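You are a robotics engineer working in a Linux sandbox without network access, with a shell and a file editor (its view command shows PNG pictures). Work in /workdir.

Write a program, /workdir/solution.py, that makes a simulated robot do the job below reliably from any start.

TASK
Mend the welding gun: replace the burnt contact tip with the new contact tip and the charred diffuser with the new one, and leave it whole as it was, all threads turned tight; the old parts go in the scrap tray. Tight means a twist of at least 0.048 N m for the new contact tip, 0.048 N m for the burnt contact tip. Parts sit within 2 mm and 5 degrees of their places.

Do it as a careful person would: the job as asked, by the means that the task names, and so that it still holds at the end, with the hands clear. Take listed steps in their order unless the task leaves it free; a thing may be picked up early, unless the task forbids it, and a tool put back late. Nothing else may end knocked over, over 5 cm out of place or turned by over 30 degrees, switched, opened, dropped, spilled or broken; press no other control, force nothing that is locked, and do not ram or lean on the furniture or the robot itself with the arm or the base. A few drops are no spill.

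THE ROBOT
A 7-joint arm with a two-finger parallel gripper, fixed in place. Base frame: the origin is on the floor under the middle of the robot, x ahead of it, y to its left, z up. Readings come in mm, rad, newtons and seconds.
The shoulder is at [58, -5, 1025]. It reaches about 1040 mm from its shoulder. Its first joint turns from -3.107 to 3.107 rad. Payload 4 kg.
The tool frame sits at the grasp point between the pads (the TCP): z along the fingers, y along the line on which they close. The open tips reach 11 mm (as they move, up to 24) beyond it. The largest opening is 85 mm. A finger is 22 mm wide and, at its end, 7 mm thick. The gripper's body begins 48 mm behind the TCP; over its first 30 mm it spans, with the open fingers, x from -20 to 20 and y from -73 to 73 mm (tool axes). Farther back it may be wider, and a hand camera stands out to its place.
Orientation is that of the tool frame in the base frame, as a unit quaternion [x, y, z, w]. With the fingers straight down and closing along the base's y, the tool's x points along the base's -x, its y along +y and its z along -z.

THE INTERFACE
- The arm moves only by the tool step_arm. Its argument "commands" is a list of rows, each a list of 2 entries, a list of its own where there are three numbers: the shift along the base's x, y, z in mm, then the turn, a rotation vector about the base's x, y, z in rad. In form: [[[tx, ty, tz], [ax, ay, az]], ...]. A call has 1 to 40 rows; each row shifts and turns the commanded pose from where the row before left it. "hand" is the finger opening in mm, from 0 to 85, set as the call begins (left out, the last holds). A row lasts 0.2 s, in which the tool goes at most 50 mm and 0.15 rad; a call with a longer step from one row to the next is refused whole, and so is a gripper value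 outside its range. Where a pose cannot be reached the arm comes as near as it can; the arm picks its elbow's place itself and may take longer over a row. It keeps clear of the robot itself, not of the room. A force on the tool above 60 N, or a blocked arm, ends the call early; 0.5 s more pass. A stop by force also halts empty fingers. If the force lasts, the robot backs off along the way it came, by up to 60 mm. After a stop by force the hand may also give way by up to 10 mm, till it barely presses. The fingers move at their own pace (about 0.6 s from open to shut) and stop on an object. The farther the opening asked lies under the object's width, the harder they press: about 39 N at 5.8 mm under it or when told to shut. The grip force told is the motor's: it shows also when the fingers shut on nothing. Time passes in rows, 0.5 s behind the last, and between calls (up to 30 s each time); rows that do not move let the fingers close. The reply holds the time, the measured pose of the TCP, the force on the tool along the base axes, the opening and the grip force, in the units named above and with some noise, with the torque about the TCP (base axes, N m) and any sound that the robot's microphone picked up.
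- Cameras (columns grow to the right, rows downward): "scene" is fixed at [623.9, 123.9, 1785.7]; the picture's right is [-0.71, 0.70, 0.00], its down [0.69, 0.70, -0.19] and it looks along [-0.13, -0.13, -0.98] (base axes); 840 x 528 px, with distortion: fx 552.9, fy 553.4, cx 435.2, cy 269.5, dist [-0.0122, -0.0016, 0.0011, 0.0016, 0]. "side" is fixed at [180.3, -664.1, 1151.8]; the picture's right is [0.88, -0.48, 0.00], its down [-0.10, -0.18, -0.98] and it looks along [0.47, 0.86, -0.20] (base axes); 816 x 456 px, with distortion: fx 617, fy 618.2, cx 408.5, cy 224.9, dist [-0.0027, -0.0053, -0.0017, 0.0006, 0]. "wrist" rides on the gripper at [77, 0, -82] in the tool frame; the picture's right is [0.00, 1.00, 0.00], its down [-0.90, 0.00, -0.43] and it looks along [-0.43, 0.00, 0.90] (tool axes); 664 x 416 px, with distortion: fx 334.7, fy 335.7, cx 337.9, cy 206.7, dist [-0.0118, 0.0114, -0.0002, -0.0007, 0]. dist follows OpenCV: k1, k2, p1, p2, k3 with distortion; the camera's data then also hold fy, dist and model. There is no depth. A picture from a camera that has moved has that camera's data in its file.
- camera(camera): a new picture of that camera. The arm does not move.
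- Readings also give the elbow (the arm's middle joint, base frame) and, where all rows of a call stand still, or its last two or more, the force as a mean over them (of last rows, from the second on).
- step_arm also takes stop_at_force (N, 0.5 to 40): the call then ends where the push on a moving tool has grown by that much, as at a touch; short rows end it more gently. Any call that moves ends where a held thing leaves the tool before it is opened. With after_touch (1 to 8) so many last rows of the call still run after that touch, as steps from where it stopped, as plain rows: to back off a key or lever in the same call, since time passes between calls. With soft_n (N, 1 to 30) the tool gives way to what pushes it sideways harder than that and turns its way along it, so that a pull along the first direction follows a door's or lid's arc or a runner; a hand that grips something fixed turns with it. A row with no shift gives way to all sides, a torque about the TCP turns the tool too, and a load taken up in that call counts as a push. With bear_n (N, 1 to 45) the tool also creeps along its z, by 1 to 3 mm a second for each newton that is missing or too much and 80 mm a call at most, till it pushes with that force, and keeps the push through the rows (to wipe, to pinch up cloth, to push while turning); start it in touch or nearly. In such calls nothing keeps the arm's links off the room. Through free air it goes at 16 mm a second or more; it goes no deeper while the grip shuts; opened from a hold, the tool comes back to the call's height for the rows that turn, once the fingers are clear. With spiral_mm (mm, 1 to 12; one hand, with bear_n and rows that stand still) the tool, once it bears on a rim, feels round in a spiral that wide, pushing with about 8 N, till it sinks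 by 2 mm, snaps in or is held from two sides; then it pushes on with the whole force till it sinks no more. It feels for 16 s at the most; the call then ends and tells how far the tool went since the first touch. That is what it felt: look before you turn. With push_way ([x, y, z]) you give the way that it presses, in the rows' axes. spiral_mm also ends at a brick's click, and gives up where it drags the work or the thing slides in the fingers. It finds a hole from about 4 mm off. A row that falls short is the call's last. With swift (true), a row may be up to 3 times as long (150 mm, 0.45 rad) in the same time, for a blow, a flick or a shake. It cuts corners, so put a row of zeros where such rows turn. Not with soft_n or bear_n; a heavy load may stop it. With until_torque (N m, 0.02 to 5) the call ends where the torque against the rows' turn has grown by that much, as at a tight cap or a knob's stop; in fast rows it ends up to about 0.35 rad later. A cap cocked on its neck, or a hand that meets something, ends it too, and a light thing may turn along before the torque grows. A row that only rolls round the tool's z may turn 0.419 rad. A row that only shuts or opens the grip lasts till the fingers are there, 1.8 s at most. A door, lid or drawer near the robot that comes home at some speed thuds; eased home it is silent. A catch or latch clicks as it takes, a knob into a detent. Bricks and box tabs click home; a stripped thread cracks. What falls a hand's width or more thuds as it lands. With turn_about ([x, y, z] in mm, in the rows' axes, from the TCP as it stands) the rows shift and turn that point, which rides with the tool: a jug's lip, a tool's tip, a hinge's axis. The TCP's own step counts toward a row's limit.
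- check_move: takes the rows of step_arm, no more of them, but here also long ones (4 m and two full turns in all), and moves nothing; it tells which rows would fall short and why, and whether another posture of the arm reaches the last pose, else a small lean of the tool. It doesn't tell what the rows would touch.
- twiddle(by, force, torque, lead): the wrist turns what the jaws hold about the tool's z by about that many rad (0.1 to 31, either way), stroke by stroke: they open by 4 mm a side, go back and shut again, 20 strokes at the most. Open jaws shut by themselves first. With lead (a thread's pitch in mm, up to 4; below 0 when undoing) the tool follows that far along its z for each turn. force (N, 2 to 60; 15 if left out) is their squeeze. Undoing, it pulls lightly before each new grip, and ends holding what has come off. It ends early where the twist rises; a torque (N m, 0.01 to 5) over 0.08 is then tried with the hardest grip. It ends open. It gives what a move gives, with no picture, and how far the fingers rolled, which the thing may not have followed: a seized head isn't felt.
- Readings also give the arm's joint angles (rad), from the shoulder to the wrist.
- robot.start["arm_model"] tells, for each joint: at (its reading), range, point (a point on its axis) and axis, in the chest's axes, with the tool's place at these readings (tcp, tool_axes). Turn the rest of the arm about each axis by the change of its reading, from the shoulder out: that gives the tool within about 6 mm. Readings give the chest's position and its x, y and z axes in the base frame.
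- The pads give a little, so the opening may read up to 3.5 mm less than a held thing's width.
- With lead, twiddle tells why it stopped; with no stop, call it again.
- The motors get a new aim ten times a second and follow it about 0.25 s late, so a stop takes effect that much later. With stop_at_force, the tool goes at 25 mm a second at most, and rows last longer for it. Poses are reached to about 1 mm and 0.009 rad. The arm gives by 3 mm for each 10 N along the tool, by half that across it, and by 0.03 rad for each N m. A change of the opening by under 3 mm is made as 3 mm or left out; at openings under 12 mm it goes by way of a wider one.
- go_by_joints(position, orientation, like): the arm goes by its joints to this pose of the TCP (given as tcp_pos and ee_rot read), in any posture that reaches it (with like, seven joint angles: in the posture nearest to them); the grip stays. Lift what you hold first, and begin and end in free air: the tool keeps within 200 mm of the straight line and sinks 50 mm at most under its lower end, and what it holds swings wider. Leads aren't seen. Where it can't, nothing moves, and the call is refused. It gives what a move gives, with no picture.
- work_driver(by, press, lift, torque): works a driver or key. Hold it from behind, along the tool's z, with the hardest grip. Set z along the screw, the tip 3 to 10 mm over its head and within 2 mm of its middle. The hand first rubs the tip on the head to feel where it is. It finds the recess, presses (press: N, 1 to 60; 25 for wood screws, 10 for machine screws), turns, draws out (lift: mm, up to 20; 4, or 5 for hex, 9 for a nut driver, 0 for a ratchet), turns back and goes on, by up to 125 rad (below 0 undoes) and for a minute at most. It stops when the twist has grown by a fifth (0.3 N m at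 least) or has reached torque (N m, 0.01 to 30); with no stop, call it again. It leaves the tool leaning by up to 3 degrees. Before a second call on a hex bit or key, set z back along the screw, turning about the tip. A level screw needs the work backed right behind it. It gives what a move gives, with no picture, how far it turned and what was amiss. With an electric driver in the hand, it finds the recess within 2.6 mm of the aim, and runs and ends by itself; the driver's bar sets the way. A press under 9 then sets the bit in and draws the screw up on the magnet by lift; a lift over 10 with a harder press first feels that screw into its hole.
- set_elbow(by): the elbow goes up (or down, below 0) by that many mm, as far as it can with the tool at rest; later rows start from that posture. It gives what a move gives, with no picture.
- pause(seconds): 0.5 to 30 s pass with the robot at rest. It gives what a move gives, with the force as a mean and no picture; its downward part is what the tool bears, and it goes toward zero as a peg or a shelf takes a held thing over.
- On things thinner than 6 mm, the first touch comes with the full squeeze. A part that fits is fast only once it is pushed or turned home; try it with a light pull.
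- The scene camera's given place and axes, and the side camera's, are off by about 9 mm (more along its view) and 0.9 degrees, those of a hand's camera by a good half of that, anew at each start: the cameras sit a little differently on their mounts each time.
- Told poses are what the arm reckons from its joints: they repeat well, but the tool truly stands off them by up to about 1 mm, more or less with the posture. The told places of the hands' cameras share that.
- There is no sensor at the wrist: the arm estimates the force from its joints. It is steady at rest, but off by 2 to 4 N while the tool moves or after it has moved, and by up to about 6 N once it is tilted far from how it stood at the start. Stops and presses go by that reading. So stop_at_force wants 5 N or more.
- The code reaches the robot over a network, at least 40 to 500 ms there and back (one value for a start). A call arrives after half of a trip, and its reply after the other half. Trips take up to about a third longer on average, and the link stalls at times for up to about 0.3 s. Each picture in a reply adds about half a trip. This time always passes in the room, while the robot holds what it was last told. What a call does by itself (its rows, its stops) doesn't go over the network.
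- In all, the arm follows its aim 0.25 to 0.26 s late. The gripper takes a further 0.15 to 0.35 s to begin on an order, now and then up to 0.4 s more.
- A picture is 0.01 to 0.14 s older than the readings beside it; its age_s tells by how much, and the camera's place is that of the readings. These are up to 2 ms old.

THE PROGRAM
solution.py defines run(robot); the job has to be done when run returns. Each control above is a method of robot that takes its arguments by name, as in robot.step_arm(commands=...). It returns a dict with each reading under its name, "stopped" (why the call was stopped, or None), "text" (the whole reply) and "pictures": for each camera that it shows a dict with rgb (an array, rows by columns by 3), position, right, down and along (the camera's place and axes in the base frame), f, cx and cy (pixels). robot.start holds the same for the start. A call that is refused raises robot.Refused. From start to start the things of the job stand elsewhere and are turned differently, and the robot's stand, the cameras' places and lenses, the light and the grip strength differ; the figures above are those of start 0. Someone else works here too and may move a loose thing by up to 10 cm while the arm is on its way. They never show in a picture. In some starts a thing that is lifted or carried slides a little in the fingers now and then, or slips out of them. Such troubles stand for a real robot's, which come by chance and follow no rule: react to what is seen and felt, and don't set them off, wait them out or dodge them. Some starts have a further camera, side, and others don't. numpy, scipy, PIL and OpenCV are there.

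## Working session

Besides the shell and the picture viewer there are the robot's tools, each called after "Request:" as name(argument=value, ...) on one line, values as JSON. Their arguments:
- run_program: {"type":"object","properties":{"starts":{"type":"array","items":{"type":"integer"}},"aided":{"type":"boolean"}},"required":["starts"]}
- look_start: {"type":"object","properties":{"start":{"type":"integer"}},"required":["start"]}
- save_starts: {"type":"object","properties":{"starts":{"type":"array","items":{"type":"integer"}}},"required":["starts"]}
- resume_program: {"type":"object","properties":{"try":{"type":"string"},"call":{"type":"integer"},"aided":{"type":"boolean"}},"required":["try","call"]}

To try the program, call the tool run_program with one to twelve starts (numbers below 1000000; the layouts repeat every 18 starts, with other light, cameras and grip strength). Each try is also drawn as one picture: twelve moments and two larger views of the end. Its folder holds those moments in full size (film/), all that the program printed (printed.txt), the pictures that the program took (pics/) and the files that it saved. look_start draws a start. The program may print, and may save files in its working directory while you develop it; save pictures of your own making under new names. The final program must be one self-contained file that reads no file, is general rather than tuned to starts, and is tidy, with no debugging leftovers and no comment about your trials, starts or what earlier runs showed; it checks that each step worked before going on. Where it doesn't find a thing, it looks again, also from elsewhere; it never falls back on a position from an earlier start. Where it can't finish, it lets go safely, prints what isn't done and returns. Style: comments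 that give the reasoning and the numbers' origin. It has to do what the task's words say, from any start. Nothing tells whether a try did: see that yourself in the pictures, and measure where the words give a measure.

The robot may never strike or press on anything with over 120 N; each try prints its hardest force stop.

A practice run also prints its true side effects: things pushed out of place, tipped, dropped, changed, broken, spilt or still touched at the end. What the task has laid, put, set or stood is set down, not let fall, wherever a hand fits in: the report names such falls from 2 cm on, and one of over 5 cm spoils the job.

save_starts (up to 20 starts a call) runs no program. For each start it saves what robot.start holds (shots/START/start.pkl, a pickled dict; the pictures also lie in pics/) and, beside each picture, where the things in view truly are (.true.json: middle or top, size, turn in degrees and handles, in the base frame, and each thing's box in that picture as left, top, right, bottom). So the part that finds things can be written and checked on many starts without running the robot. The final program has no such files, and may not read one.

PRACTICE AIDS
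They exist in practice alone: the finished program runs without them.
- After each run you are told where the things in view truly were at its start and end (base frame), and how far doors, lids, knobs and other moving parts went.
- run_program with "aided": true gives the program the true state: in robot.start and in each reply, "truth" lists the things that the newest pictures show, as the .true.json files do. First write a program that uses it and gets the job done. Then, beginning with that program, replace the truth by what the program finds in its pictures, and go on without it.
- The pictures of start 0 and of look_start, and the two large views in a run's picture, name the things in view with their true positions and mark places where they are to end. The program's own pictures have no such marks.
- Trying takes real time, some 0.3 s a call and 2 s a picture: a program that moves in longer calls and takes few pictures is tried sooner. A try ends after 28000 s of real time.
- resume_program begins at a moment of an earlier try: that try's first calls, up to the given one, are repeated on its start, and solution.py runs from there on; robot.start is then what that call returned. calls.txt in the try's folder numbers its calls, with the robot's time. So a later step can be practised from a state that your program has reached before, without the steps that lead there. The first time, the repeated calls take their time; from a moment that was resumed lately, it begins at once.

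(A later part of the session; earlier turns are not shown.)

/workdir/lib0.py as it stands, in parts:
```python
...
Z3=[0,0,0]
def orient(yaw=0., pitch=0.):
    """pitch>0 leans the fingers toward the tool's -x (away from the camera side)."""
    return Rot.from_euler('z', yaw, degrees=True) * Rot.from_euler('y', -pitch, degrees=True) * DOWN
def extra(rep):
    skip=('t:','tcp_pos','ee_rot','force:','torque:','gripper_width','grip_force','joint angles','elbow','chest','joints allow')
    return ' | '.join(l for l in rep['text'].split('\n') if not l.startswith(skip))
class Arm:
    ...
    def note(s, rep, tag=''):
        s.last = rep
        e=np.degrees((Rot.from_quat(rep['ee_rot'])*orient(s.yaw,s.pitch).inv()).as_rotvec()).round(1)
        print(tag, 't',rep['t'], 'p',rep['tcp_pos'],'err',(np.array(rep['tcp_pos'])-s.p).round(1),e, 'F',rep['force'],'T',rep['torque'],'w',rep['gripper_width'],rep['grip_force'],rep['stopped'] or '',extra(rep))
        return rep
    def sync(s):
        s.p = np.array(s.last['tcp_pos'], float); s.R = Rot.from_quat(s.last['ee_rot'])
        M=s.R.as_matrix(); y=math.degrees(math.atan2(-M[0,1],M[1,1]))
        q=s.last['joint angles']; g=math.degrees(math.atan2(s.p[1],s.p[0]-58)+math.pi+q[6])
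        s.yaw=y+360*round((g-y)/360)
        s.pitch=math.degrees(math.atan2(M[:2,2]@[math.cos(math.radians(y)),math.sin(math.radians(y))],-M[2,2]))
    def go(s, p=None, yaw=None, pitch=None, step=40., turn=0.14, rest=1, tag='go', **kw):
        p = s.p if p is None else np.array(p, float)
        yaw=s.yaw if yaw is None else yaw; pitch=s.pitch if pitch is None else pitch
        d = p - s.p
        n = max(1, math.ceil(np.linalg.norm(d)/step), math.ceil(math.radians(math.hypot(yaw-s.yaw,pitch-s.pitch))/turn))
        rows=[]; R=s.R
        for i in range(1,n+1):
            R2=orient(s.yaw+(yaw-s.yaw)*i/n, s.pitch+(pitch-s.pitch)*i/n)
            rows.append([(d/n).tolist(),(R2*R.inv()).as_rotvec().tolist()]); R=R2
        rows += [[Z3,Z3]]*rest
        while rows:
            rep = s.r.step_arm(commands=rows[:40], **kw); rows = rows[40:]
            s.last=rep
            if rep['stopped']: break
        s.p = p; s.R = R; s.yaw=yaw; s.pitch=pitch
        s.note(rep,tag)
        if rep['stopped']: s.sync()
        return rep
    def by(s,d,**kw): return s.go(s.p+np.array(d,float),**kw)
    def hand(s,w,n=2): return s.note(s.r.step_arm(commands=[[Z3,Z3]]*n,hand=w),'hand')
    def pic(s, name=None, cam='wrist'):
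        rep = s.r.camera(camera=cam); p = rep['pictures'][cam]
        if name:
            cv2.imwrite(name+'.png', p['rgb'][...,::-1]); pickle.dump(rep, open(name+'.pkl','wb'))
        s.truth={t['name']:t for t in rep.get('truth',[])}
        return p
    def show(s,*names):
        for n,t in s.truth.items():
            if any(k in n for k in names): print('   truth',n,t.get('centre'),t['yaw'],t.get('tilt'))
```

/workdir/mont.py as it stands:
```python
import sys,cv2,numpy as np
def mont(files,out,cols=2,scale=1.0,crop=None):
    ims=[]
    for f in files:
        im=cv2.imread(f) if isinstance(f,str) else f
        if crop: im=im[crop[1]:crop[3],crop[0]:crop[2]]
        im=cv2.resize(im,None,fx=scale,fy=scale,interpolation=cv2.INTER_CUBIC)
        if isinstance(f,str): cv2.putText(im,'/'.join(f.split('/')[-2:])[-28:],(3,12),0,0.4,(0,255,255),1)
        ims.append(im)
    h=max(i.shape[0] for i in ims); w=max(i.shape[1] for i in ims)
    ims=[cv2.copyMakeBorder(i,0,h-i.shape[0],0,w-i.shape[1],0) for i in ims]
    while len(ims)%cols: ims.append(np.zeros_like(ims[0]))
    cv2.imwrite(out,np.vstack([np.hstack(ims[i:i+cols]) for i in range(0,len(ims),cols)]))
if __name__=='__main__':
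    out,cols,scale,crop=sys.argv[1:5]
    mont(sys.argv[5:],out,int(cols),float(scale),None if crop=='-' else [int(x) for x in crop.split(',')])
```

View /workdir/v/a.png

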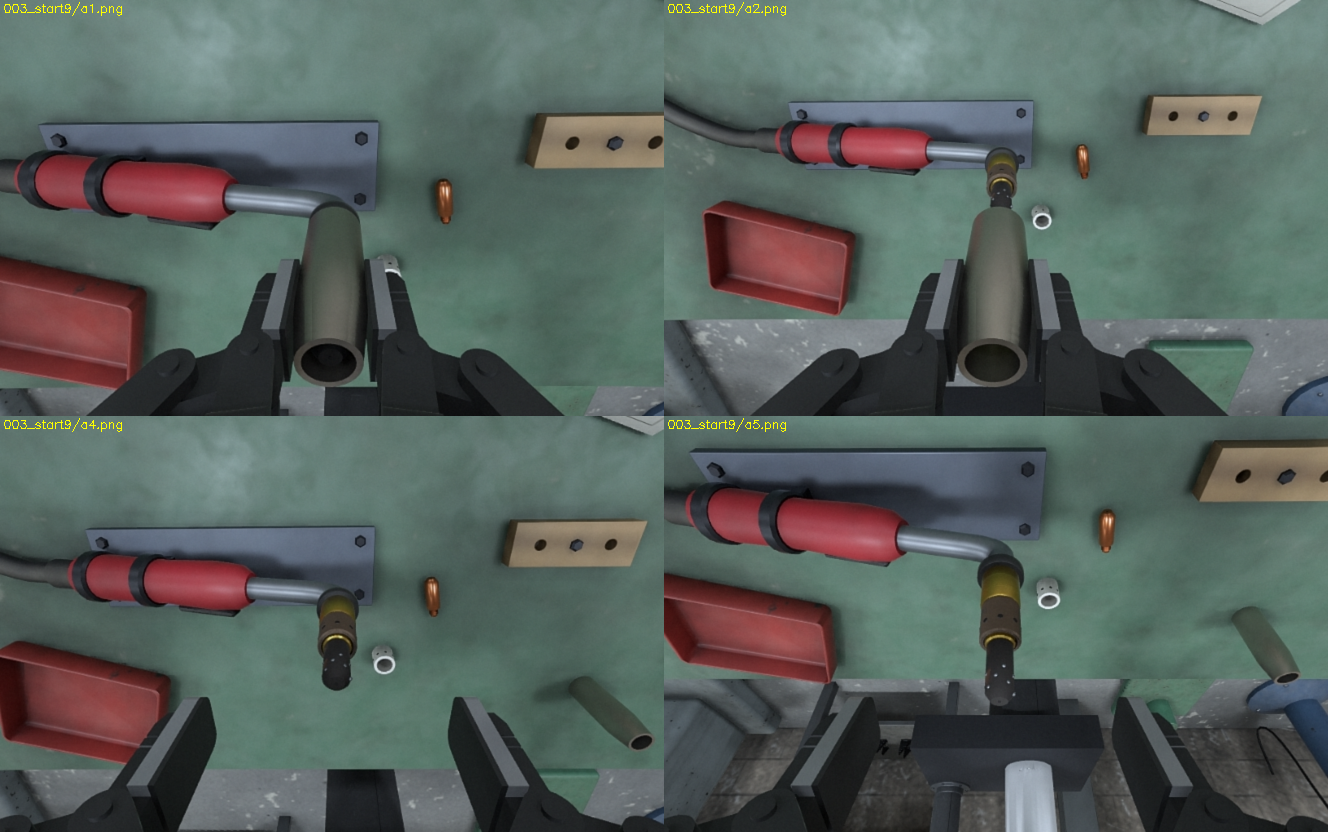

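```bash
cd /workdir; cat runs/003_start9/calls.txt | sed -n 18,26p; python3 - <<'EOF'
s=open('lib0.py').read()
s=s.replace("if rep['stopped']: s.sync()\n        return rep","if rep['stopped'] or 'out of reach' in rep['text']: s.sync()\n        return rep")
s=s.replace("rep['stopped'] or '',extra(rep))","extra(rep)[:150])")
s+='''    def trim(s,p,yaw=None,pitch=None,tol=0.25,n=4):
        p=np.array(p,float); yaw=s.yaw if yaw is None else yaw; pitch=s.pitch if pitch is None else pitch
        s.p=p; s.yaw=yaw; s.pitch=pitch; s.R=orient(yaw,pitch)
        for i in range(n):
            e=p-np.array(s.last['tcp_pos']); w=(s.R*Rot.from_quat(s.last['ee_rot']).inv()).as_rotvec()
            if np.abs(e).max()<=tol and np.linalg.norm(w)<0.006: break
            s.note(s.r.step_arm(commands=[[e.tolist(),w.tolist()],[Z3,Z3]]),' trim')
'''
open('lib0.py','w').write(s)
EOF
cat > e1.py <<'EOF'
def run(robot):
    a=Arm(robot)
    N=np.array([630,50.])
    a.go([N[0],N[1],940],180,0,hand=30)
    a.trim([N[0],N[1],940],n=5)
    a.go([N[0],N[1],911],step=10,rest=1)
    a.trim([N[0],N[1],911],n=5)
    for i in range(2):
        rep=robot.twiddle(by=-31,force=30,lead=-1.25); a.note(rep,'twiddle'); print(rep['joint angles']); a.pic('t%d'%i); a.show('burnt','charred')
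        if rep['gripper_width']<13: break
    a.sync()
    a.by([0,0,30],step=5); a.pic('t5'); a.show('burnt','charred')
EOF
cat lib0.py e1.py > solution.py
```

```text
18 32.1 s camera
19 34.0 s step_arm
20 36.0 s step_arm
21 38.7 s step_arm
22 39.1 s camera
23 41.3 s step_arm
24 41.7 s camera
25 44.1 s step_arm
26 46.2 s step_arm
```

Request:
resume_program(try="003_start9", call=21, aided=true)

```text
start 9: the program ran to its end; ended at 187 s after 18 calls; force stops 0; side effects: wg old tip is still touched; picture: runs/004_start9/film.png
truly, at the start (base frame, mm): new diffuser middle [542.0, 8.0, 751.0], turned 83.0 degrees; new contact tip middle [603.0, -33.0, 746.0], turned -169.0 degrees; gas nozzle middle [630.0, 50.0, 874.0], turned -90.0 degrees; burnt contact tip middle [630.0, 50.0, 892.0], turned -90.0 degrees; scrap tray top [488.0, 306.0, 744.0], turned -107.0 degrees
truly, at the end (base frame, mm): new diffuser middle [542.0, 8.0, 751.0], turned 83.0 degrees; new contact tip middle [603.0, -33.0, 746.0], turned -169.0 degrees; gas nozzle middle [502.0, -199.0, 778.0], turned -90.0 degrees; burnt contact tip middle [630.0, 50.0, 932.0], turned -83.0 degrees; charred diffuser middle [630.0, 50.0, 869.0], turned -90.0 degrees; scrap tray top [488.0, 306.0, 744.0], turned -107.0 degrees; leaflet middle [881.0, -6.0, 873.0], turned -108.0 degrees; scrap tray middle [488.0, 306.0, 754.0], turned -107.0 degrees
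49.8, 940.7] err [ 0.1 -0.2  0.7] [ 0.3 -0.   0.1] F [0.2, 0.5, 0.0] T [-0.12, -0.01, -0.1] w 30.7 0.0 
 trim t 41.8 p [630.2, 49.8, 939.3] err [ 0.2 -0.2 -0.7] [-0.2  0.1  0.1] F [-0.8, -1.2, 0.8] T [0.09, -0.07, -0.02] w 30.7 0.1 
 trim t 43.1 p [630.2, 49.8, 939.4] err [ 0.2 -0.2 -0.6] [-0.1  0.1  0.1] F [-0.8, -1.3, 0.7] T [0.09, -0.06, -0.02] w 30.7 0.0 
 trim t 44.4 p [628.9, 50.1, 940.6] err [-1.1  0.1  0.6] [ 0.2 -0.5  0.1] F [-0.1, -0.1, -0.4] T [-0.08, 0.06, -0.04] w 30.7 0.1 
 trim t 45.6 p [630.4, 50.5, 939.9] err [ 0.4  0.5 -0.1] [-0.2  0.1 -0.3] F [1.7, -1.5, 2.0] T [-0.1, 0.26, -0.05] w 30.7 0.1 
 trim t 47.0 p [630.0, 49.3, 939.9] err [ 0.  -0.7 -0.1] [ 0.3 -0.   0.1] F [0.6, -0.9, 1.2] T [-0.05, 0.04, -0.11] w 30.7 0.2 
go t 48.6 p [630.3, 49.3, 910.6] err [ 0.3 -0.7 -0.4] [0.3 0.1 0.1] F [2.5, -1.4, 0.9] T [-0.02, 0.23, -0.11] w 30.7 0.1 
 trim t 49.9 p [629.9, 50.9, 911.5] err [-0.1  0.9  0.5] [-0.2  0.2  0.1] F [-0.6, -0.8, -0.6] T [-0.05, -0.19, -0.18] w 30.7 0.1 
 trim t 51.2 p [629.8, 49.7, 910.8] err [-0.2 -0.3 -0.2] [-0.3 -0.3  0.1] F [0.6, 1.4, 0.8] T [-0.24, 0.05, -0.14] w 30.7 0.1 
 trim t 52.5 p [629.9, 50.3, 911.3] err [-0.1  0.3  0.3] [ 0.3 -0.  -0.3] F [1.3, 1.2, 0.8] T [-0.32, 0.12, -0.3] w 30.7 0.2 
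 trim t 53.8 p [630.1, 50.4, 911.2] err [0.1 0.4 0.2] [-0.2  0.2  0.1] F [-1.2, 0.3, -0.1] T [-0.16, -0.33, -0.17] w 30.7 0.0 
 trim t 55.0 p [630.5, 49.0, 910.9] err [ 0.5 -1.  -0.1] [0.2 0.1 0.1] F [-1.0, 0.8, 1.2] T [-0.17, -0.19, -0.19] w 30.7 0.1 
twiddle t 131.8 p [629.9, 48.6, 913.8] err [-0.1 -1.4  2.8] [  -0.5    0.2 -170. ] F [1.3, 0.1, 0.3] T [-0.06, 0.15, -0.22] w 18.7 0.0 mean force: [1.21, 0.15, 0.31] | fingers rolled: -15.882 | strokes: 6
[-0.295, 0.876, -0.826, 1.192, 0.62, 1.325, 2.829]
   truth burnt contact tip [630.0, 50.0, 895.0] 98.0 0
   truth charred diffuser [630.0, 50.0, 869.0] -90.0 0
twiddle t 183.4 p [629.5, 48.6, 920.0] err [-0.5 -1.4  9. ] [  -0.3   -0.5 -170.1] F [0.0, -1.1, -1.8] T [0.17, 0.01, -0.22] w 12.0 39.1 fingers rolled: -9.425 | strokes: 4 | stopped: it has come off its thread and is still held
[-0.272, 0.852, -0.775, 1.189, 0.579, 1.319, 2.85]
   truth burnt contact tip [630.0, 50.0, 902.0] -83.0 0
   truth charred diffuser [630.0, 50.0, 869.0] -90.0 0
go t 186.3 p [629.2, 49.2, 950.4] err [-0.3  0.6  0.4] [-0.3 -0.1  0. ] F [0.2, 0.2, -0.1] T [0.02, 0.01, -0.31] w 12.0 38.5 
   truth burnt contact tip [630.0, 50.0, 932.0] -83.0 0
   truth charred diffuser [630.0, 50.0, 869.0] -90.0 0
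```

```bash
cd /workdir; tail -3 runs/004_start9/calls.txt; cat > e1.py <<'EOF'
def run(robot):
    a=Arm(robot)
    import builtins
    for off in [(0,0),(1,0),(2,0),(3,0),(-1,0),(-2,0),(0,1.5),(0,-1.5)]:
        a.go([629.6+off[0],49.2+off[1],924],tag=str(off))
        a.go([629.6+off[0],49.2+off[1],908],step=1.5,stop_at_force=6,tag='   down'); 
        a.pic(); a.show('burnt')
        a.go([*a.p[:2],926],tag='   up')
    a.go([629.6,49.2,924])
    a.go([629.6,49.2,908],step=1.5,stop_at_force=6,tag='   down'); 
    a.hand(30); a.pic('r'); a.show('burnt')
    a.by([0,0,30]); a.pic('r2'); a.show('burnt')
EOF
cat lib0.py e1.py > solution.py
```

```text
37 183.8 s camera
38 186.3 s step_arm
39 186.7 s camera
```

Request:
resume_program(try="004_start9", call=39, aided=true)

```text
start 9: the program ran to its end; ended at 240 s after 38 calls; force stops 0; side effects: none; picture: runs/005_start9/film.png
truly, at the start (base frame, mm): new diffuser middle [542.0, 8.0, 751.0], turned 83.0 degrees; new contact tip middle [603.0, -33.0, 746.0], turned -169.0 degrees; gas nozzle middle [630.0, 50.0, 874.0], turned -90.0 degrees; burnt contact tip middle [630.0, 50.0, 892.0], turned -90.0 degrees; scrap tray top [488.0, 306.0, 744.0], turned -107.0 degrees
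truly, at the end (base frame, mm): new diffuser middle [542.0, 8.0, 751.0], turned 83.0 degrees; new contact tip middle [603.0, -33.0, 746.0], turned -169.0 degrees; gas nozzle middle [502.0, -199.0, 778.0], turned -90.0 degrees; burnt contact tip middle [630.0, 50.0, 897.0], turned -93.0 degrees; charred diffuser middle [630.0, 50.0, 869.0], turned -90.0 degrees; scrap tray top [488.0, 306.0, 744.0], turned -107.0 degrees; leaflet middle [881.0, -6.0, 873.0], turned -108.0 degrees; scrap tray middle [488.0, 306.0, 754.0], turned -107.0 degrees
0.7, 0.2, 1.4] T [-0.1, -0.11, -0.25] w 12.0 39.1 
   down t 218.3 p [627.4, 50.2, 918.6] err [-0.2  1.  10.6] [-0.   0.4 -0. ] F [1.8, -0.8, 4.2] T [-0.2, 0.16, -0.08] w 12.0 39.0 stopped in row 7: the force on the tool changed by as much as was asked; the commanded pose now lies on the row's line, as far along as the tool got
   truth burnt contact tip [629.0, 52.0, 900.0] -83.0 0
   up t 220.2 p [626.9, 50.3, 926.2] err [-0.5  0.1  0.2] [ 0.  0. -0.] F [0.1, 0.0, -1.0] T [-0.23, -0.08, -0.12] w 12.0 39.3 
(0, 1.5) t 221.5 p [629.2, 50.9, 923.7] err [-0.4  0.2 -0.3] [ 0.  0. -0.] F [0.8, -1.4, -0.1] T [0.03, -0.08, -0.07] w 12.0 39.0 
   down t 223.8 p [629.6, 50.8, 918.5] err [ 0.   0.1 10.5] [ 0.  0. -0.] F [-0.5, 0.0, 2.2] T [-0.17, -0.14, -0.08] w 12.0 38.9 stopped in row 7: the force on the tool changed by as much as was asked; the commanded pose now lies on the row's line, as far along as the tool got
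   truth burnt contact tip [631.0, 52.0, 900.0] -84.0 0
   up t 225.7 p [629.4, 51.2, 925.8] err [-0.2  0.4 -0.2] [ 0.  0. -0.] F [1.8, 0.9, -0.2] T [-0.28, 0.18, -0.31] w 12.0 38.9 
(0, -1.5) t 226.9 p [629.5, 47.7, 924.4] err [-0.1  0.   0.4] [ 0.  0. -0.] F [-0.4, 1.2, 0.1] T [-0.25, -0.09, -0.22] w 12.0 39.2 
   down t 229.7 p [629.4, 48.6, 916.0] err [-0.2  0.9  8. ] [ 0.  -0.1  0. ] F [0.7, 1.9, 1.6] T [-0.14, -0.12, 0.01] w 12.0 39.1 stopped in row 9: the force on the tool changed by as much as was asked; the commanded pose now lies on the row's line, as far along as the tool got
   truth burnt contact tip [630.0, 50.0, 897.0] -93.0 0
   up t 231.7 p [629.2, 47.4, 925.7] err [-0.2 -1.2 -0.3] [-0.   0.2 -0. ] F [-0.4, -1.1, 0.4] T [0.16, 0.04, -0.06] w 12.0 38.9 
go t 233.0 p [629.0, 47.6, 923.9] err [-0.6 -1.6 -0.1] [-0.   0.2 -0. ] F [-0.1, -0.5, 3.2] T [0.0, 0.02, -0.06] w 12.0 38.8 
   down t 236.0 p [629.6, 48.6, 916.0] err [ 0.  -0.6  8. ] [ 0.   0.1 -0. ] F [-1.1, -1.0, 0.2] T [0.26, -0.3, -0.07] w 12.0 39.3 stopped in row 11: the force on the tool changed by as much as was asked; the commanded pose now lies on the row's line, as far along as the tool got
hand t 237.7 p [629.4, 47.7, 915.7] err [-0.2 -0.9 -0.3] [ 0.  0. -0.] F [0.0, -0.6, -0.6] T [0.18, -0.08, -0.1] w 29.5 0.0 mean force: [-0.5, -0.94, 0.03]
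   truth burnt contact tip [630.0, 50.0, 897.0] -93.0 0
go t 239.6 p [629.7, 47.8, 946.5] err [ 0.1 -0.8  0.5] [ 0.  0. -0.] F [0.4, 2.2, 2.3] T [-0.44, 0.03, -0.16] w 29.5 0.1 
   truth burnt contact tip [630.0, 50.0, 897.0] -93.0 0
```

```bash
cd /workdir; R=runs/005_start9; grep -E "down|truth" $R/printed.txt | sed -e 's/err.*F/F/' -e 's/ T \[.*//' | head -16;  python3 mont.py v/a.png 3 2.5 230,170,440,400 runs/004_start9/t5.png $R/r.png $R/r2.png
```

```text
   down t 190.3 p [629.2, 48.9, 917.1] F [1.2, -1.8, 0.5]
   truth burnt contact tip [630.0, 51.0, 899.0] -78.0 0
   down t 195.9 p [631.5, 49.4, 918.7] F [-0.2, 0.1, 0.7]
   truth burnt contact tip [632.0, 51.0, 900.0] -78.0 0
   down t 201.4 p [631.6, 48.7, 918.6] F [-1.5, 1.0, 1.8]
   truth burnt contact tip [632.0, 50.0, 900.0] -77.0 0
   down t 206.9 p [632.6, 49.5, 918.7] F [0.4, -1.6, 0.7]
   truth burnt contact tip [633.0, 51.0, 900.0] -77.0 0
   down t 212.9 p [629.0, 48.4, 915.8] F [-0.4, 0.0, 1.2]
   truth burnt contact tip [630.0, 50.0, 897.0] -83.0 0
   down t 218.3 p [627.4, 50.2, 918.6] F [1.8, -0.8, 4.2]
   truth burnt contact tip [629.0, 52.0, 900.0] -83.0 0
   down t 223.8 p [629.6, 50.8, 918.5] F [-0.5, 0.0, 2.2]
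   truth burnt contact tip [631.0, 52.0, 900.0] -84.0 0
   down t 229.7 p [629.4, 48.6, 916.0] F [0.7, 1.9, 1.6]
   truth burnt contact tip [630.0, 50.0, 897.0] -93.0 0
```

View /workdir/v/a.png

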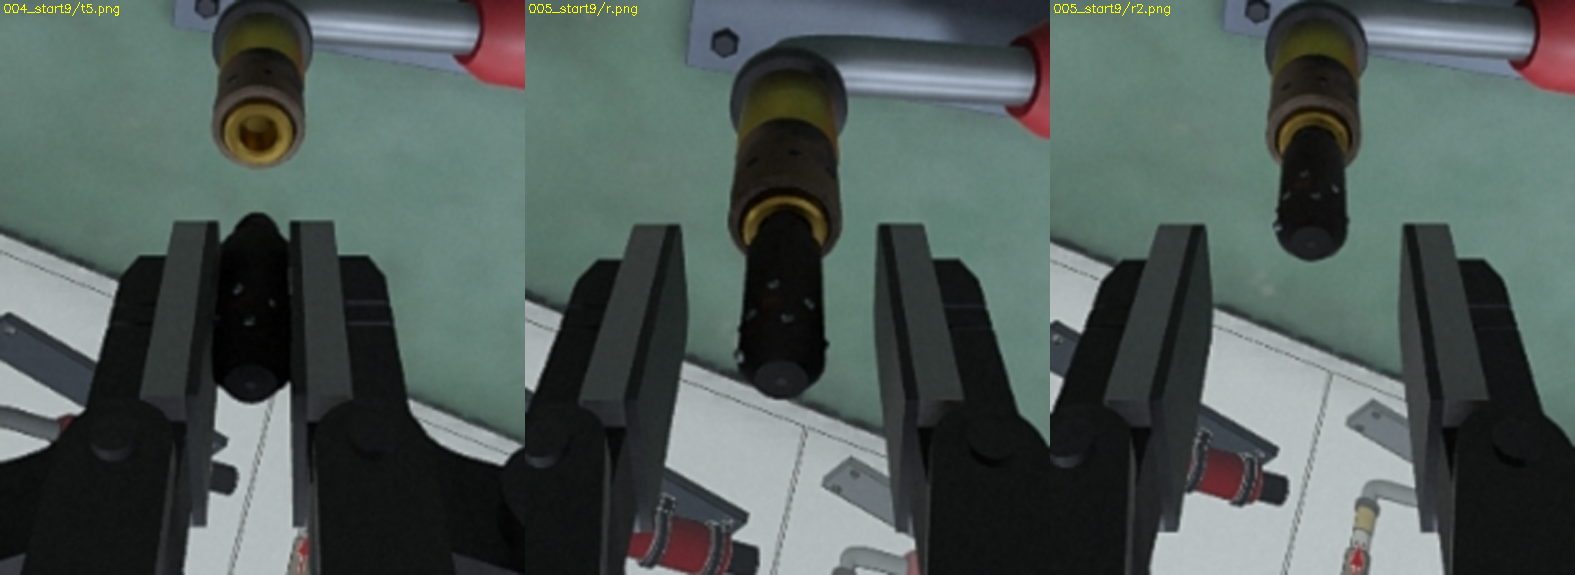

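```bash
cd /workdir; cat > e1.py <<'EOF'
def run(robot):
    a=Arm(robot)
    for off in [(2.5,1)]:
        a.go([629.3+off[0],48.5+off[1],921],tag=str(off))
        rep=robot.step_arm(commands=[[Z3,Z3]]*5,bear_n=8,spiral_mm=5); a.note(rep,'spiral'); print(extra(rep)); a.sync()
        a.pic(); a.show('burnt')
        a.go([*a.p[:2],930],tag='   up')
    a.go([629,49,960],180); a.go([488,306,960]); a.go([488,306,795])
    a.go([488,306,770],step=2,stop_at_force=6); a.hand(30); a.by([0,0,60]); a.pic('tray'); a.show('burnt')
    a.go([488,306,940]); a.go([629.3,49,940],hand=40); a.pic('b0'); a.go([629.3,49,885],step=10); a.hand(10)
    for i in range(3): a.by([0,0,4],rest=2)
    a.by([0,0,30],step=8); a.pic('b1'); a.show('charred')
    a.go([488,276,940]); a.go([488,276,785]); a.go([488,276,760],step=2,stop_at_force=6); a.hand(40); a.by([0,0,60]); a.pic('tray2'); a.show('charred','burnt')
    a.go([488,276,940]); a.go([629.3,49,940]); a.go([629.3,49,915]); a.pic('b2')
    a.go([629.3,49,940]); a.go([542,7,940]); a.go([542,7,800]); a.go([542,7,768],step=10); a.hand(10); a.go([542,7,930]); a.pic('b3'); a.show('new diff')
    a.go([629.3,49,930]); a.go([629.3,49,913]); a.pic('b4'); a.show('new diff')
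    a.go([629.3,49,880],step=2,stop_at_force=6); a.pic('b5'); a.show('new diff')
EOF
cat lib0.py e1.py > solution.py
```

```text
(no output)
```

Request:
resume_program(try="004_start9", call=39, aided=true)

```text
start 9: the program ran to its end; ended at 270 s after 43 calls; force stops 0; side effects: wg diffuser is still touched; picture: runs/006_start9/film.png
truly, at the start (base frame, mm): new diffuser middle [542.0, 8.0, 751.0], turned 83.0 degrees; new contact tip middle [603.0, -33.0, 746.0], turned -169.0 degrees; gas nozzle middle [630.0, 50.0, 874.0], turned -90.0 degrees; burnt contact tip middle [630.0, 50.0, 892.0], turned -90.0 degrees; scrap tray top [488.0, 306.0, 744.0], turned -107.0 degrees
truly, at the end (base frame, mm): new diffuser middle [630.0, 50.0, 869.0], turned 84.0 degrees; new contact tip middle [603.0, -33.0, 746.0], turned -169.0 degrees; gas nozzle middle [502.0, -199.0, 778.0], turned -90.0 degrees; burnt contact tip middle [486.0, 332.0, 750.0], turned 3.0 degrees; charred diffuser middle [488.0, 277.0, 755.0], turned -90.0 degrees; scrap tray top [488.0, 306.0, 744.0], turned -107.0 degrees; leaflet middle [881.0, -6.0, 873.0], turned -108.0 degrees; scrap tray middle [488.0, 306.0, 754.0], turned -107.0 degrees
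go t 240.4 p [488.0, 276.3, 782.5] err [ 0.   0.3 22.5] [ 0.1  0.  -0.2] F [-0.6, -0.5, 2.9] T [0.07, -0.28, 0.03] w 18.7 33.3 stopped in row 4: the force on the tool changed by as much as was asked; the commanded pose now lies on the row's line, as far along as the tool got
hand t 242.1 p [488.1, 276.3, 782.5] err [0.1 0.  0. ] [ 0.1 -0.  -0. ] F [-0.5, -0.5, 2.6] T [0.08, -0.28, 0.03] w 40.1 0.0 mean force: [-0.51, -0.46, 2.65]
go t 243.6 p [487.7, 276.0, 843.0] err [-0.3 -0.3  0.5] [-0.3  0.   0. ] F [-0.7, -0.1, -0.3] T [0.1, -0.08, -0.08] w 40.1 0.0 
   truth burnt contact tip [486.0, 332.0, 750.0] 3.0 90
   truth charred diffuser [488.0, 277.0, 755.0] -90.0 0
go t 245.8 p [487.4, 275.6, 940.5] err [-0.6 -0.4  0.5] [-0.3  0.   0. ] F [-0.6, 0.9, 0.3] T [-0.13, -0.03, -0.14] w 40.1 0.0 
go t 248.3 p [629.5, 48.8, 940.0] err [ 0.2 -0.2  0. ] [-0.2  0.1  0. ] F [1.2, -0.3, 0.8] T [-0.06, 0.06, 0.09] w 40.1 0.1 
go t 249.6 p [629.4, 49.0, 915.3] err [0.1 0.  0.3] [-0.3  0.1  0. ] F [1.4, 0.9, 1.6] T [-0.38, -0.01, -0.03] w 40.1 0.0 
go t 251.5 p [629.6, 49.1, 941.3] err [0.3 0.1 1.3] [-0.3  0.   0. ] F [1.2, -0.3, -0.2] T [-0.07, 0.24, -0.14] w 40.1 0.1 
go t 253.2 p [541.4, 7.1, 940.2] err [-0.6  0.1  0.2] [-0.2 -0.1  0. ] F [1.7, -0.3, -0.6] T [0.11, 0.13, -0.1] w 40.1 0.0 
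go t 255.1 p [541.5, 7.3, 800.0] err [-0.5  0.3  0. ] [-0.3  0.1  0. ] F [0.7, 0.9, 2.6] T [-0.02, -0.01, 0.0] w 40.1 0.0 
go t 257.0 p [541.6, 7.6, 767.9] err [-0.4  0.6 -0.1] [-0.3  0.   0. ] F [1.1, -1.2, 3.1] T [0.22, 0.05, -0.11] w 40.1 0.0 
hand t 258.9 p [541.7, 7.6, 768.2] err [-0.3  0.6  0.2] [-0.3  0.   0. ] F [1.1, -1.1, 3.3] T [0.21, 0.04, -0.12] w 19.2 31.5 mean force: [1.06, -1.12, 3.17]
go t 260.9 p [542.1, 7.1, 930.4] err [0.1 0.1 0.4] [-0.3  0.   0. ] F [0.5, -0.9, -0.4] T [0.15, 0.06, -0.2] w 19.2 31.7 
   truth new diffuser [543.0, 8.0, 913.0] 84.0 0
go t 263.2 p [629.9, 49.0, 929.7] err [ 0.6  0.  -0.3] [-0.3  0.   0. ] F [-0.1, 0.9, 2.2] T [-0.12, -0.28, 0.1] w 19.2 31.4 
go t 264.5 p [629.1, 49.2, 913.2] err [-0.2  0.2  0.2] [-0.3  0.   0. ] F [-0.2, -2.5, 0.8] T [0.43, -0.05, -0.05] w 19.2 31.8 
   truth new diffuser [630.0, 50.0, 896.0] 84.0 0
go t 269.5 p [629.8, 49.3, 886.2] err [0.5 0.3 6.2] [-0.3  0.   0. ] F [0.5, -0.5, 1.7] T [0.0, -0.03, -0.13] w 19.2 31.5 stopped in row 18: the force on the tool changed by as much as was asked; the commanded pose now lies on the row's line, as far along as the tool got
   truth new diffuser [630.0, 50.0, 869.0] 84.0 0
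```

```bash
cd /workdir; R=runs/006_start9; sed -n 2,25p $R/printed.txt | sed -e 's/ T \[[^]]*\]//' -e 's/stopped in row.*/STOP/' | grep -v "^go.*err \[.\{10,16\}\] .*w [0-9.]* 0.[0-9] $" | cut -c1-330;  python3 mont.py v/a.png 4 2 230,130,440,400 $R/b0.png $R/b1.png $R/b2.png $R/b3.png $R/b4.png $R/b5.png $R/tray.png $R/tray2.png; tail -3 $R/calls.txt
```

```text
spiral t 199.1 p [628.7, 48.6, 915.1] err [-3.1 -0.9 -5.9] [-0.3 -0.3 -0.1] F [-1.6, 0.0, 2.3] w 12.0 38.9 mean force: [-0.78, -1.18, 8.05] | the tool went since the first touch: [-3.4, -0.9, -3.0] | STOP
mean force: [-0.78, -1.18, 8.05] | the tool went since the first touch: [-3.4, -0.9, -3.0] | STOP
   truth burnt contact tip [630.0, 50.0, 897.0] -91.0 0
   up t 200.9 p [628.7, 48.5, 930.2] err [ 0.  -0.1  0.2] [-0.2 -0.2  0. ] F [1.0, 0.3, -1.0] w 12.0 38.9 
go t 206.9 p [629.2, 49.0, 958.8] err [ 0.2  0.  -1.2] [0.2 0.  0.2] F [2.1, -0.6, -0.9] w 12.0 39.2 
go t 209.5 p [488.2, 305.5, 959.0] err [ 0.2 -0.5 -1. ] [0.2 0.  0.2] F [1.5, 2.3, -0.1] w 12.0 38.8 
go t 211.6 p [488.4, 305.0, 793.1] err [ 0.4 -1.  -1.9] [0.1 0.  0.2] F [0.7, 0.5, 0.3] w 12.0 38.6 
go t 214.3 p [488.5, 305.5, 781.6] err [ 0.5 -0.5 11.6] [0.1 0.  0.2] F [0.2, -1.5, 1.8] w 12.0 38.4 STOP
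hand t 216.0 p [488.5, 305.5, 781.6] err [0. 0. 0.] [ 0.1  0.  -0.5] F [0.4, -1.4, 0.5] w 29.5 0.0 mean force: [0.32, -1.43, 0.72]
   truth burnt contact tip [487.0, 307.0, 762.0] 79.0 0
hand t 227.4 p [629.1, 49.3, 885.4] err [-0.2  0.3  0.4] [ 0.1  0.1 -0.2] F [0.5, 0.9, 1.7] w 19.2 33.7 mean force: [0.78, -0.33, 1.59]
go t 228.9 p [629.1, 49.1, 888.8] err [-0.2  0.1 -0.2] [ 0.1  0.1 -0.2] F [-0.5, -0.5, -2.7] w 19.2 33.2 mean force: [-0.5, -0.4, -2.71]
go t 230.4 p [628.7, 49.2, 893.3] err [-0.6  0.2  0.3] [ 0.1  0.1 -0.2] F [-0.8, -3.2, -0.5] w 19.2 33.2 mean force: [-0.76, -2.82, -0.39]
go t 231.9 p [629.2, 49.2, 897.2] err [-0.1  0.2  0.2] [ 0.1  0.1 -0.2] F [0.7, -1.6, -1.0] w 18.7 33.1 mean force: [0.01, -2.01, -0.52]
go t 233.8 p [628.9, 49.3, 927.0] err [-0.4  0.3  0. ] [ 0.1  0.1 -0.2] F [-0.8, 0.2, -0.9] w 18.7 33.4 
   truth charred diffuser [630.0, 50.0, 899.0] -90.0 1
go t 236.9 p [487.6, 276.2, 940.5] err [-0.4  0.2  0.5] [ 0.1  0.  -0.2] F [-0.4, -2.0, 0.7] w 18.7 33.4 
go t 238.8 p [487.7, 276.2, 785.2] err [-0.3  0.2  0.2] [ 0.1  0.  -0.2] F [-0.8, 0.3, 0.3] w 18.7 34.2 
go t 240.4 p [488.0, 276.3, 782.5] err [ 0.   0.3 22.5] [ 0.1  0.  -0.2] F [-0.6, -0.5, 2.9] w 18.7 33.3 STOP
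hand t 242.1 p [488.1, 276.3, 782.5] err [0.1 0.  0. ] [ 0.1 -0.  -0. ] F [-0.5, -0.5, 2.6] w 40.1 0.0 mean force: [-0.51, -0.46, 2.65]
80 264.9 s camera
81 269.5 s step_arm
82 269.9 s camera
```

View /workdir/v/a.png

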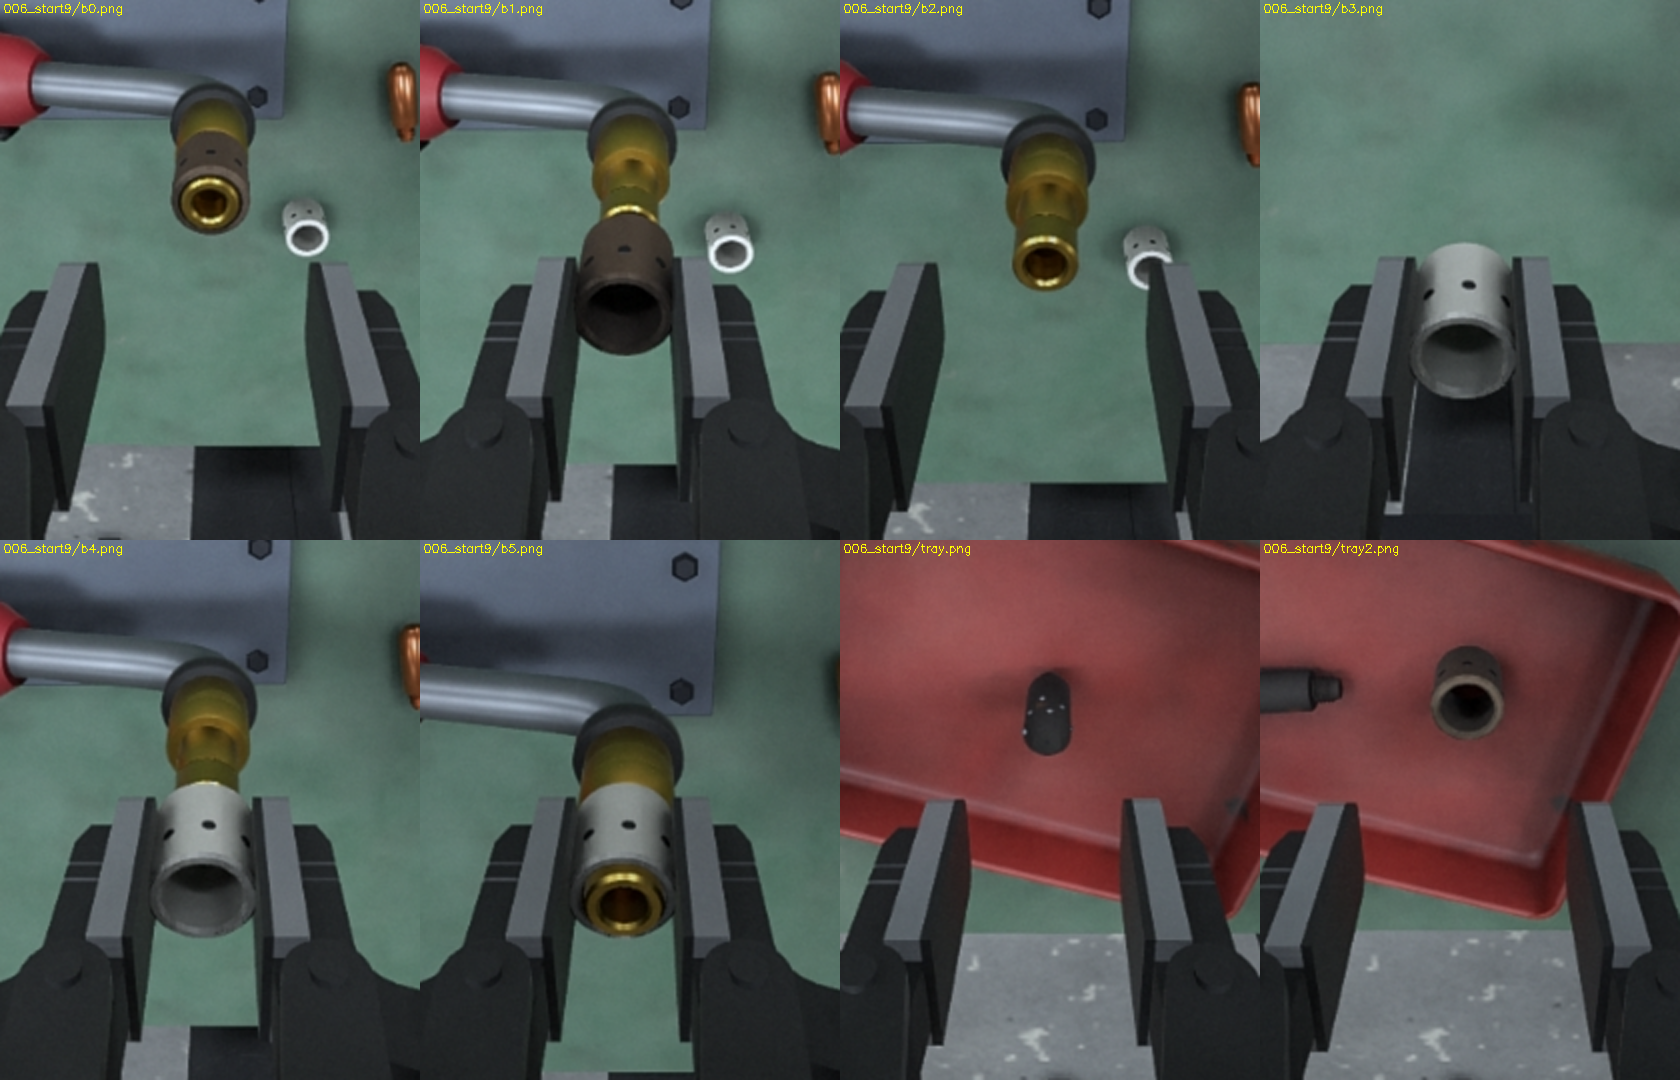

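```bash
cd /workdir; cat > e1.py <<'EOF'
def run(robot):
    a=Arm(robot)
    a.hand(35); a.go([629,49,940]); 
    c=np.array([603,-34.]); d=np.array([math.cos(math.radians(191)),math.sin(math.radians(191))])
    g=c-4*d
    a.go([*g,940],191); a.go([*g,790],hand=30); a.pic('c0')
    a.go([*g,750],step=2,stop_at_force=6,tag='touch'); a.go([*g,a.p[2]+4]); a.hand(0); a.pic('c1')
    a.by([0,0,30],step=10); a.pic('c2'); a.show('new cont')
    a.go([*g,960])
    yaw=65; u=np.array([math.cos(math.radians(yaw)),math.sin(math.radians(yaw))])
    P=np.array([629.5,49.5])-18.5*u
    a.go([*P,960],yaw,45); print(a.last['joint angles'])
    a.go([*P,940],yaw,90); print(a.last['joint angles']); a.pic('c3'); a.show('new cont')
    a.go([*P,909],step=10); a.pic('c4'); a.show('new cont'); a.pic('c4s','side'); a.pic('c4c','scene')
    rep=robot.step_arm(commands=[[Z3,Z3]]*5,bear_n=8,spiral_mm=5,push_way=[0,0,-1]); a.note(rep,'spiral'); a.sync()
    a.pic('c5'); a.show('new cont')
    a.hand(30); a.pic('c6'); a.show('new cont')
    a.by([*(-40*u),0],step=10);  a.pic('c7'); a.show('new cont')
    a.by([0,0,70]); a.go([629.3,48.8,970],180,0); a.go([629.3,48.8,916],step=15); a.pic('c8'); a.show('new cont')
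    for i in range(3):
        rep=robot.twiddle(by=31,force=30,lead=1.25,torque=0.07); a.note(rep,'twiddle'); print(extra(rep)); a.pic('t%d'%i); a.show('new cont')
        if rep['stopped']: break
EOF
cat lib0.py e1.py > solution.py
```

```text
(no output)
```

Request:
resume_program(try="006_start9", call=82, aided=true)

```text
start 9: the program ran to its end; ended at 538 s after 35 calls; force stops 0; side effects: none; picture: runs/007_start9/film.png
truly, at the start (base frame, mm): new diffuser middle [542.0, 8.0, 751.0], turned 83.0 degrees; new contact tip middle [603.0, -33.0, 746.0], turned -169.0 degrees; gas nozzle middle [630.0, 50.0, 874.0], turned -90.0 degrees; burnt contact tip middle [630.0, 50.0, 892.0], turned -90.0 degrees; scrap tray top [488.0, 306.0, 744.0], turned -107.0 degrees
truly, at the end (base frame, mm): new diffuser middle [630.0, 50.0, 869.0], turned 84.0 degrees; new contact tip middle [631.0, 50.0, 898.0], turned 63.0 degrees; gas nozzle middle [502.0, -199.0, 778.0], turned -90.0 degrees; burnt contact tip middle [487.0, 335.0, 750.0], turned 3.0 degrees; charred diffuser middle [488.0, 278.0, 755.0], turned -90.0 degrees; scrap tray top [488.0, 306.0, 744.0], turned -107.0 degrees; leaflet middle [881.0, -6.0, 873.0], turned -108.0 degrees; scrap tray middle [488.0, 306.0, 754.0], turned -107.0 degrees
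   0.1] F [2.3, -4.4, -0.8] T [0.41, 0.69, 0.29] w 12.0 38.7 
[-0.646, 1.086, -0.195, 1.646, -1.393, 1.464, -0.438]
   truth new contact tip [631.0, 52.0, 944.0] -116.0 180
go t 300.6 p [621.9, 32.6, 909.0] err [ 0.2 -0.1  0. ] [ 0.  -0.   0.2] F [1.9, -2.4, 0.7] T [0.2, 0.58, 0.23] w 12.0 38.5 
   truth new contact tip [631.0, 52.0, 913.0] -116.0 180
spiral t 312.9 p [620.6, 30.1, 894.2] err [ -1.1  -2.6 -14.8] [ 0.8 -0.6 -0.2] F [2.1, -2.1, 4.4] T [-0.22, 0.6, -0.02] w 12.0 38.5 mean force: [2.3, -4.08, 9.09] | the tool went since the first touch: [-1.5, -2.5, -2.0] | stopped in row 5: it sank and bears again, or is held from 
   truth new contact tip [630.0, 50.0, 898.0] -116.0 179
hand t 315.2 p [620.6, 30.1, 894.2] err [0. 0. 0.] [-0.1 -0.2  0. ] F [2.3, -1.8, 3.5] T [-0.24, 0.61, -0.02] w 29.5 0.1 mean force: [2.29, -1.75, 3.47]
   truth new contact tip [630.0, 50.0, 898.0] -116.0 179
go t 317.9 p [603.7, -6.5, 893.7] err [ 0.  -0.3 -0.5] [-0.1 -0.2  0. ] F [2.9, -2.1, 0.8] T [0.04, 0.67, 0.04] w 29.5 0.0 
   truth new contact tip [630.0, 50.0, 898.0] -116.0 179
go t 320.0 p [603.7, -6.0, 964.2] err [0.  0.2 0. ] [-0.   0.2  0. ] F [2.3, -2.5, 1.3] T [-0.02, 0.55, 0.32] w 29.5 0.1 
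go t 325.3 p [628.6, 49.1, 970.0] err [-0.7  0.3  0. ] [-0.  -0.   0.1] F [0.1, -1.3, -0.5] T [0.22, -0.02, -0.08] w 29.5 0.0 
go t 327.2 p [628.5, 49.0, 915.6] err [-0.8  0.2 -0.4] [0.  0.1 0. ] F [1.5, 1.5, 0.4] T [-0.23, 0.19, -0.1] w 29.5 0.1 
   truth new contact tip [630.0, 50.0, 898.0] -116.0 179
twiddle t 391.0 p [628.4, 49.7, 916.0] err [-0.9  0.9  0. ] [ -0.7   0.4 179.7] F [2.0, -0.3, -0.1] T [0.05, 0.22, -0.05] w 18.7 0.1 mean force: [2.27, 0.03, -0.07] | fingers rolled: 15.708 | strokes: 6
mean force: [2.27, 0.03, -0.07] | fingers rolled: 15.708 | strokes: 6
   truth new contact tip [631.0, 50.0, 898.0] 63.0 176
twiddle t 463.8 p [628.8, 49.6, 915.5] err [-0.5  0.8 -0.5] [ -0.7   1.1 178.5] F [0.9, -0.4, 1.5] T [-0.06, 0.03, -0.15] w 18.7 0.0 mean force: [0.83, -0.32, 1.12] | fingers rolled: 15.708 | strokes: 6
mean force: [0.83, -0.32, 1.12] | fingers rolled: 15.708 | strokes: 6
   truth new contact tip [628.0, 50.0, 898.0] -117.0 171
twiddle t 536.9 p [629.2, 49.9, 915.4] err [-0.1  1.1 -0.6] [ -0.4   1.8 178.3] F [-0.9, -0.1, 1.9] T [0.1, -0.33, -0.03] w 18.7 0.0 mean force: [-0.88, -0.15, 1.88] | fingers rolled: 15.708 | strokes: 6
mean force: [-0.88, -0.15, 1.88] | fingers rolled: 15.708 | strokes: 6
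   truth new contact tip [631.0, 50.0, 898.0] 63.0 175
```

```bash
cd /workdir; R=runs/007_start9; sed -n 4,13p $R/printed.txt | sed -e 's/ T \[[^]]*\]//' -e 's/stopped in row.*/STOP/' | cut -c1-230;  python3 mont.py v/a.png 4 1.8 230,130,440,400 $R/c0.png $R/c1.png $R/c4.png $R/c7.png; python3 mont.py v/b.png 2 0.9 - $R/c4s.png $R/c4c.png; python3 mont.py v/a.png 1 1 - v/a.png v/b.png
```

```text
go t 278.9 p [606.3, -32.9, 789.7] err [-0.6  0.3 -0.3] [0.2 0.  0. ] F [0.3, -0.3, 0.0] w 30.0 0.0 
touch t 283.4 p [606.9, -32.8, 763.7] err [-0.   0.4 13.7] [ 0.1 -0.1  0. ] F [-1.2, -0.5, 4.0] w 30.0 0.0 STOP
go t 284.7 p [606.1, -34.0, 767.4] err [-0.8 -0.8 -0.3] [ 0.2  0.1 -0.1] F [1.5, 0.8, 1.3] w 30.0 0.1 
hand t 286.4 p [606.1, -34.0, 767.3] err [-0.8 -0.8 -0.4] [0.2 0.1 0. ] F [1.4, 0.8, 1.3] w 12.0 39.3 mean force: [1.45, 0.79, 1.31]
go t 288.6 p [606.8, -33.5, 797.5] err [-0.1 -0.3 -0.2] [ 0.2  0.1 -0.1] F [-0.6, 0.3, -0.8] w 12.0 39.0 
   truth new contact tip [603.0, -33.0, 776.0] -81.0 90
go t 291.3 p [606.2, -33.4, 960.3] err [-0.7 -0.2  0.3] [ 0.2  0.1 -0.1] F [-1.6, -0.3, -0.5] w 12.0 38.8 
go t 295.8 p [622.0, 33.2, 960.5] err [0.3 0.5 0.5] [ 0.1 -0.3  0. ] F [1.3, -3.9, -1.0] w 12.0 38.9 
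[-0.279, 0.621, 0.098, 1.593, -0.981, 1.114, -1.1]
go t 298.1 p [622.0, 32.3, 940.8] err [ 0.3 -0.4  0.8] [-0.1 -0.   0.1] F [2.3, -4.4, -0.8] w 12.0 38.7 
```

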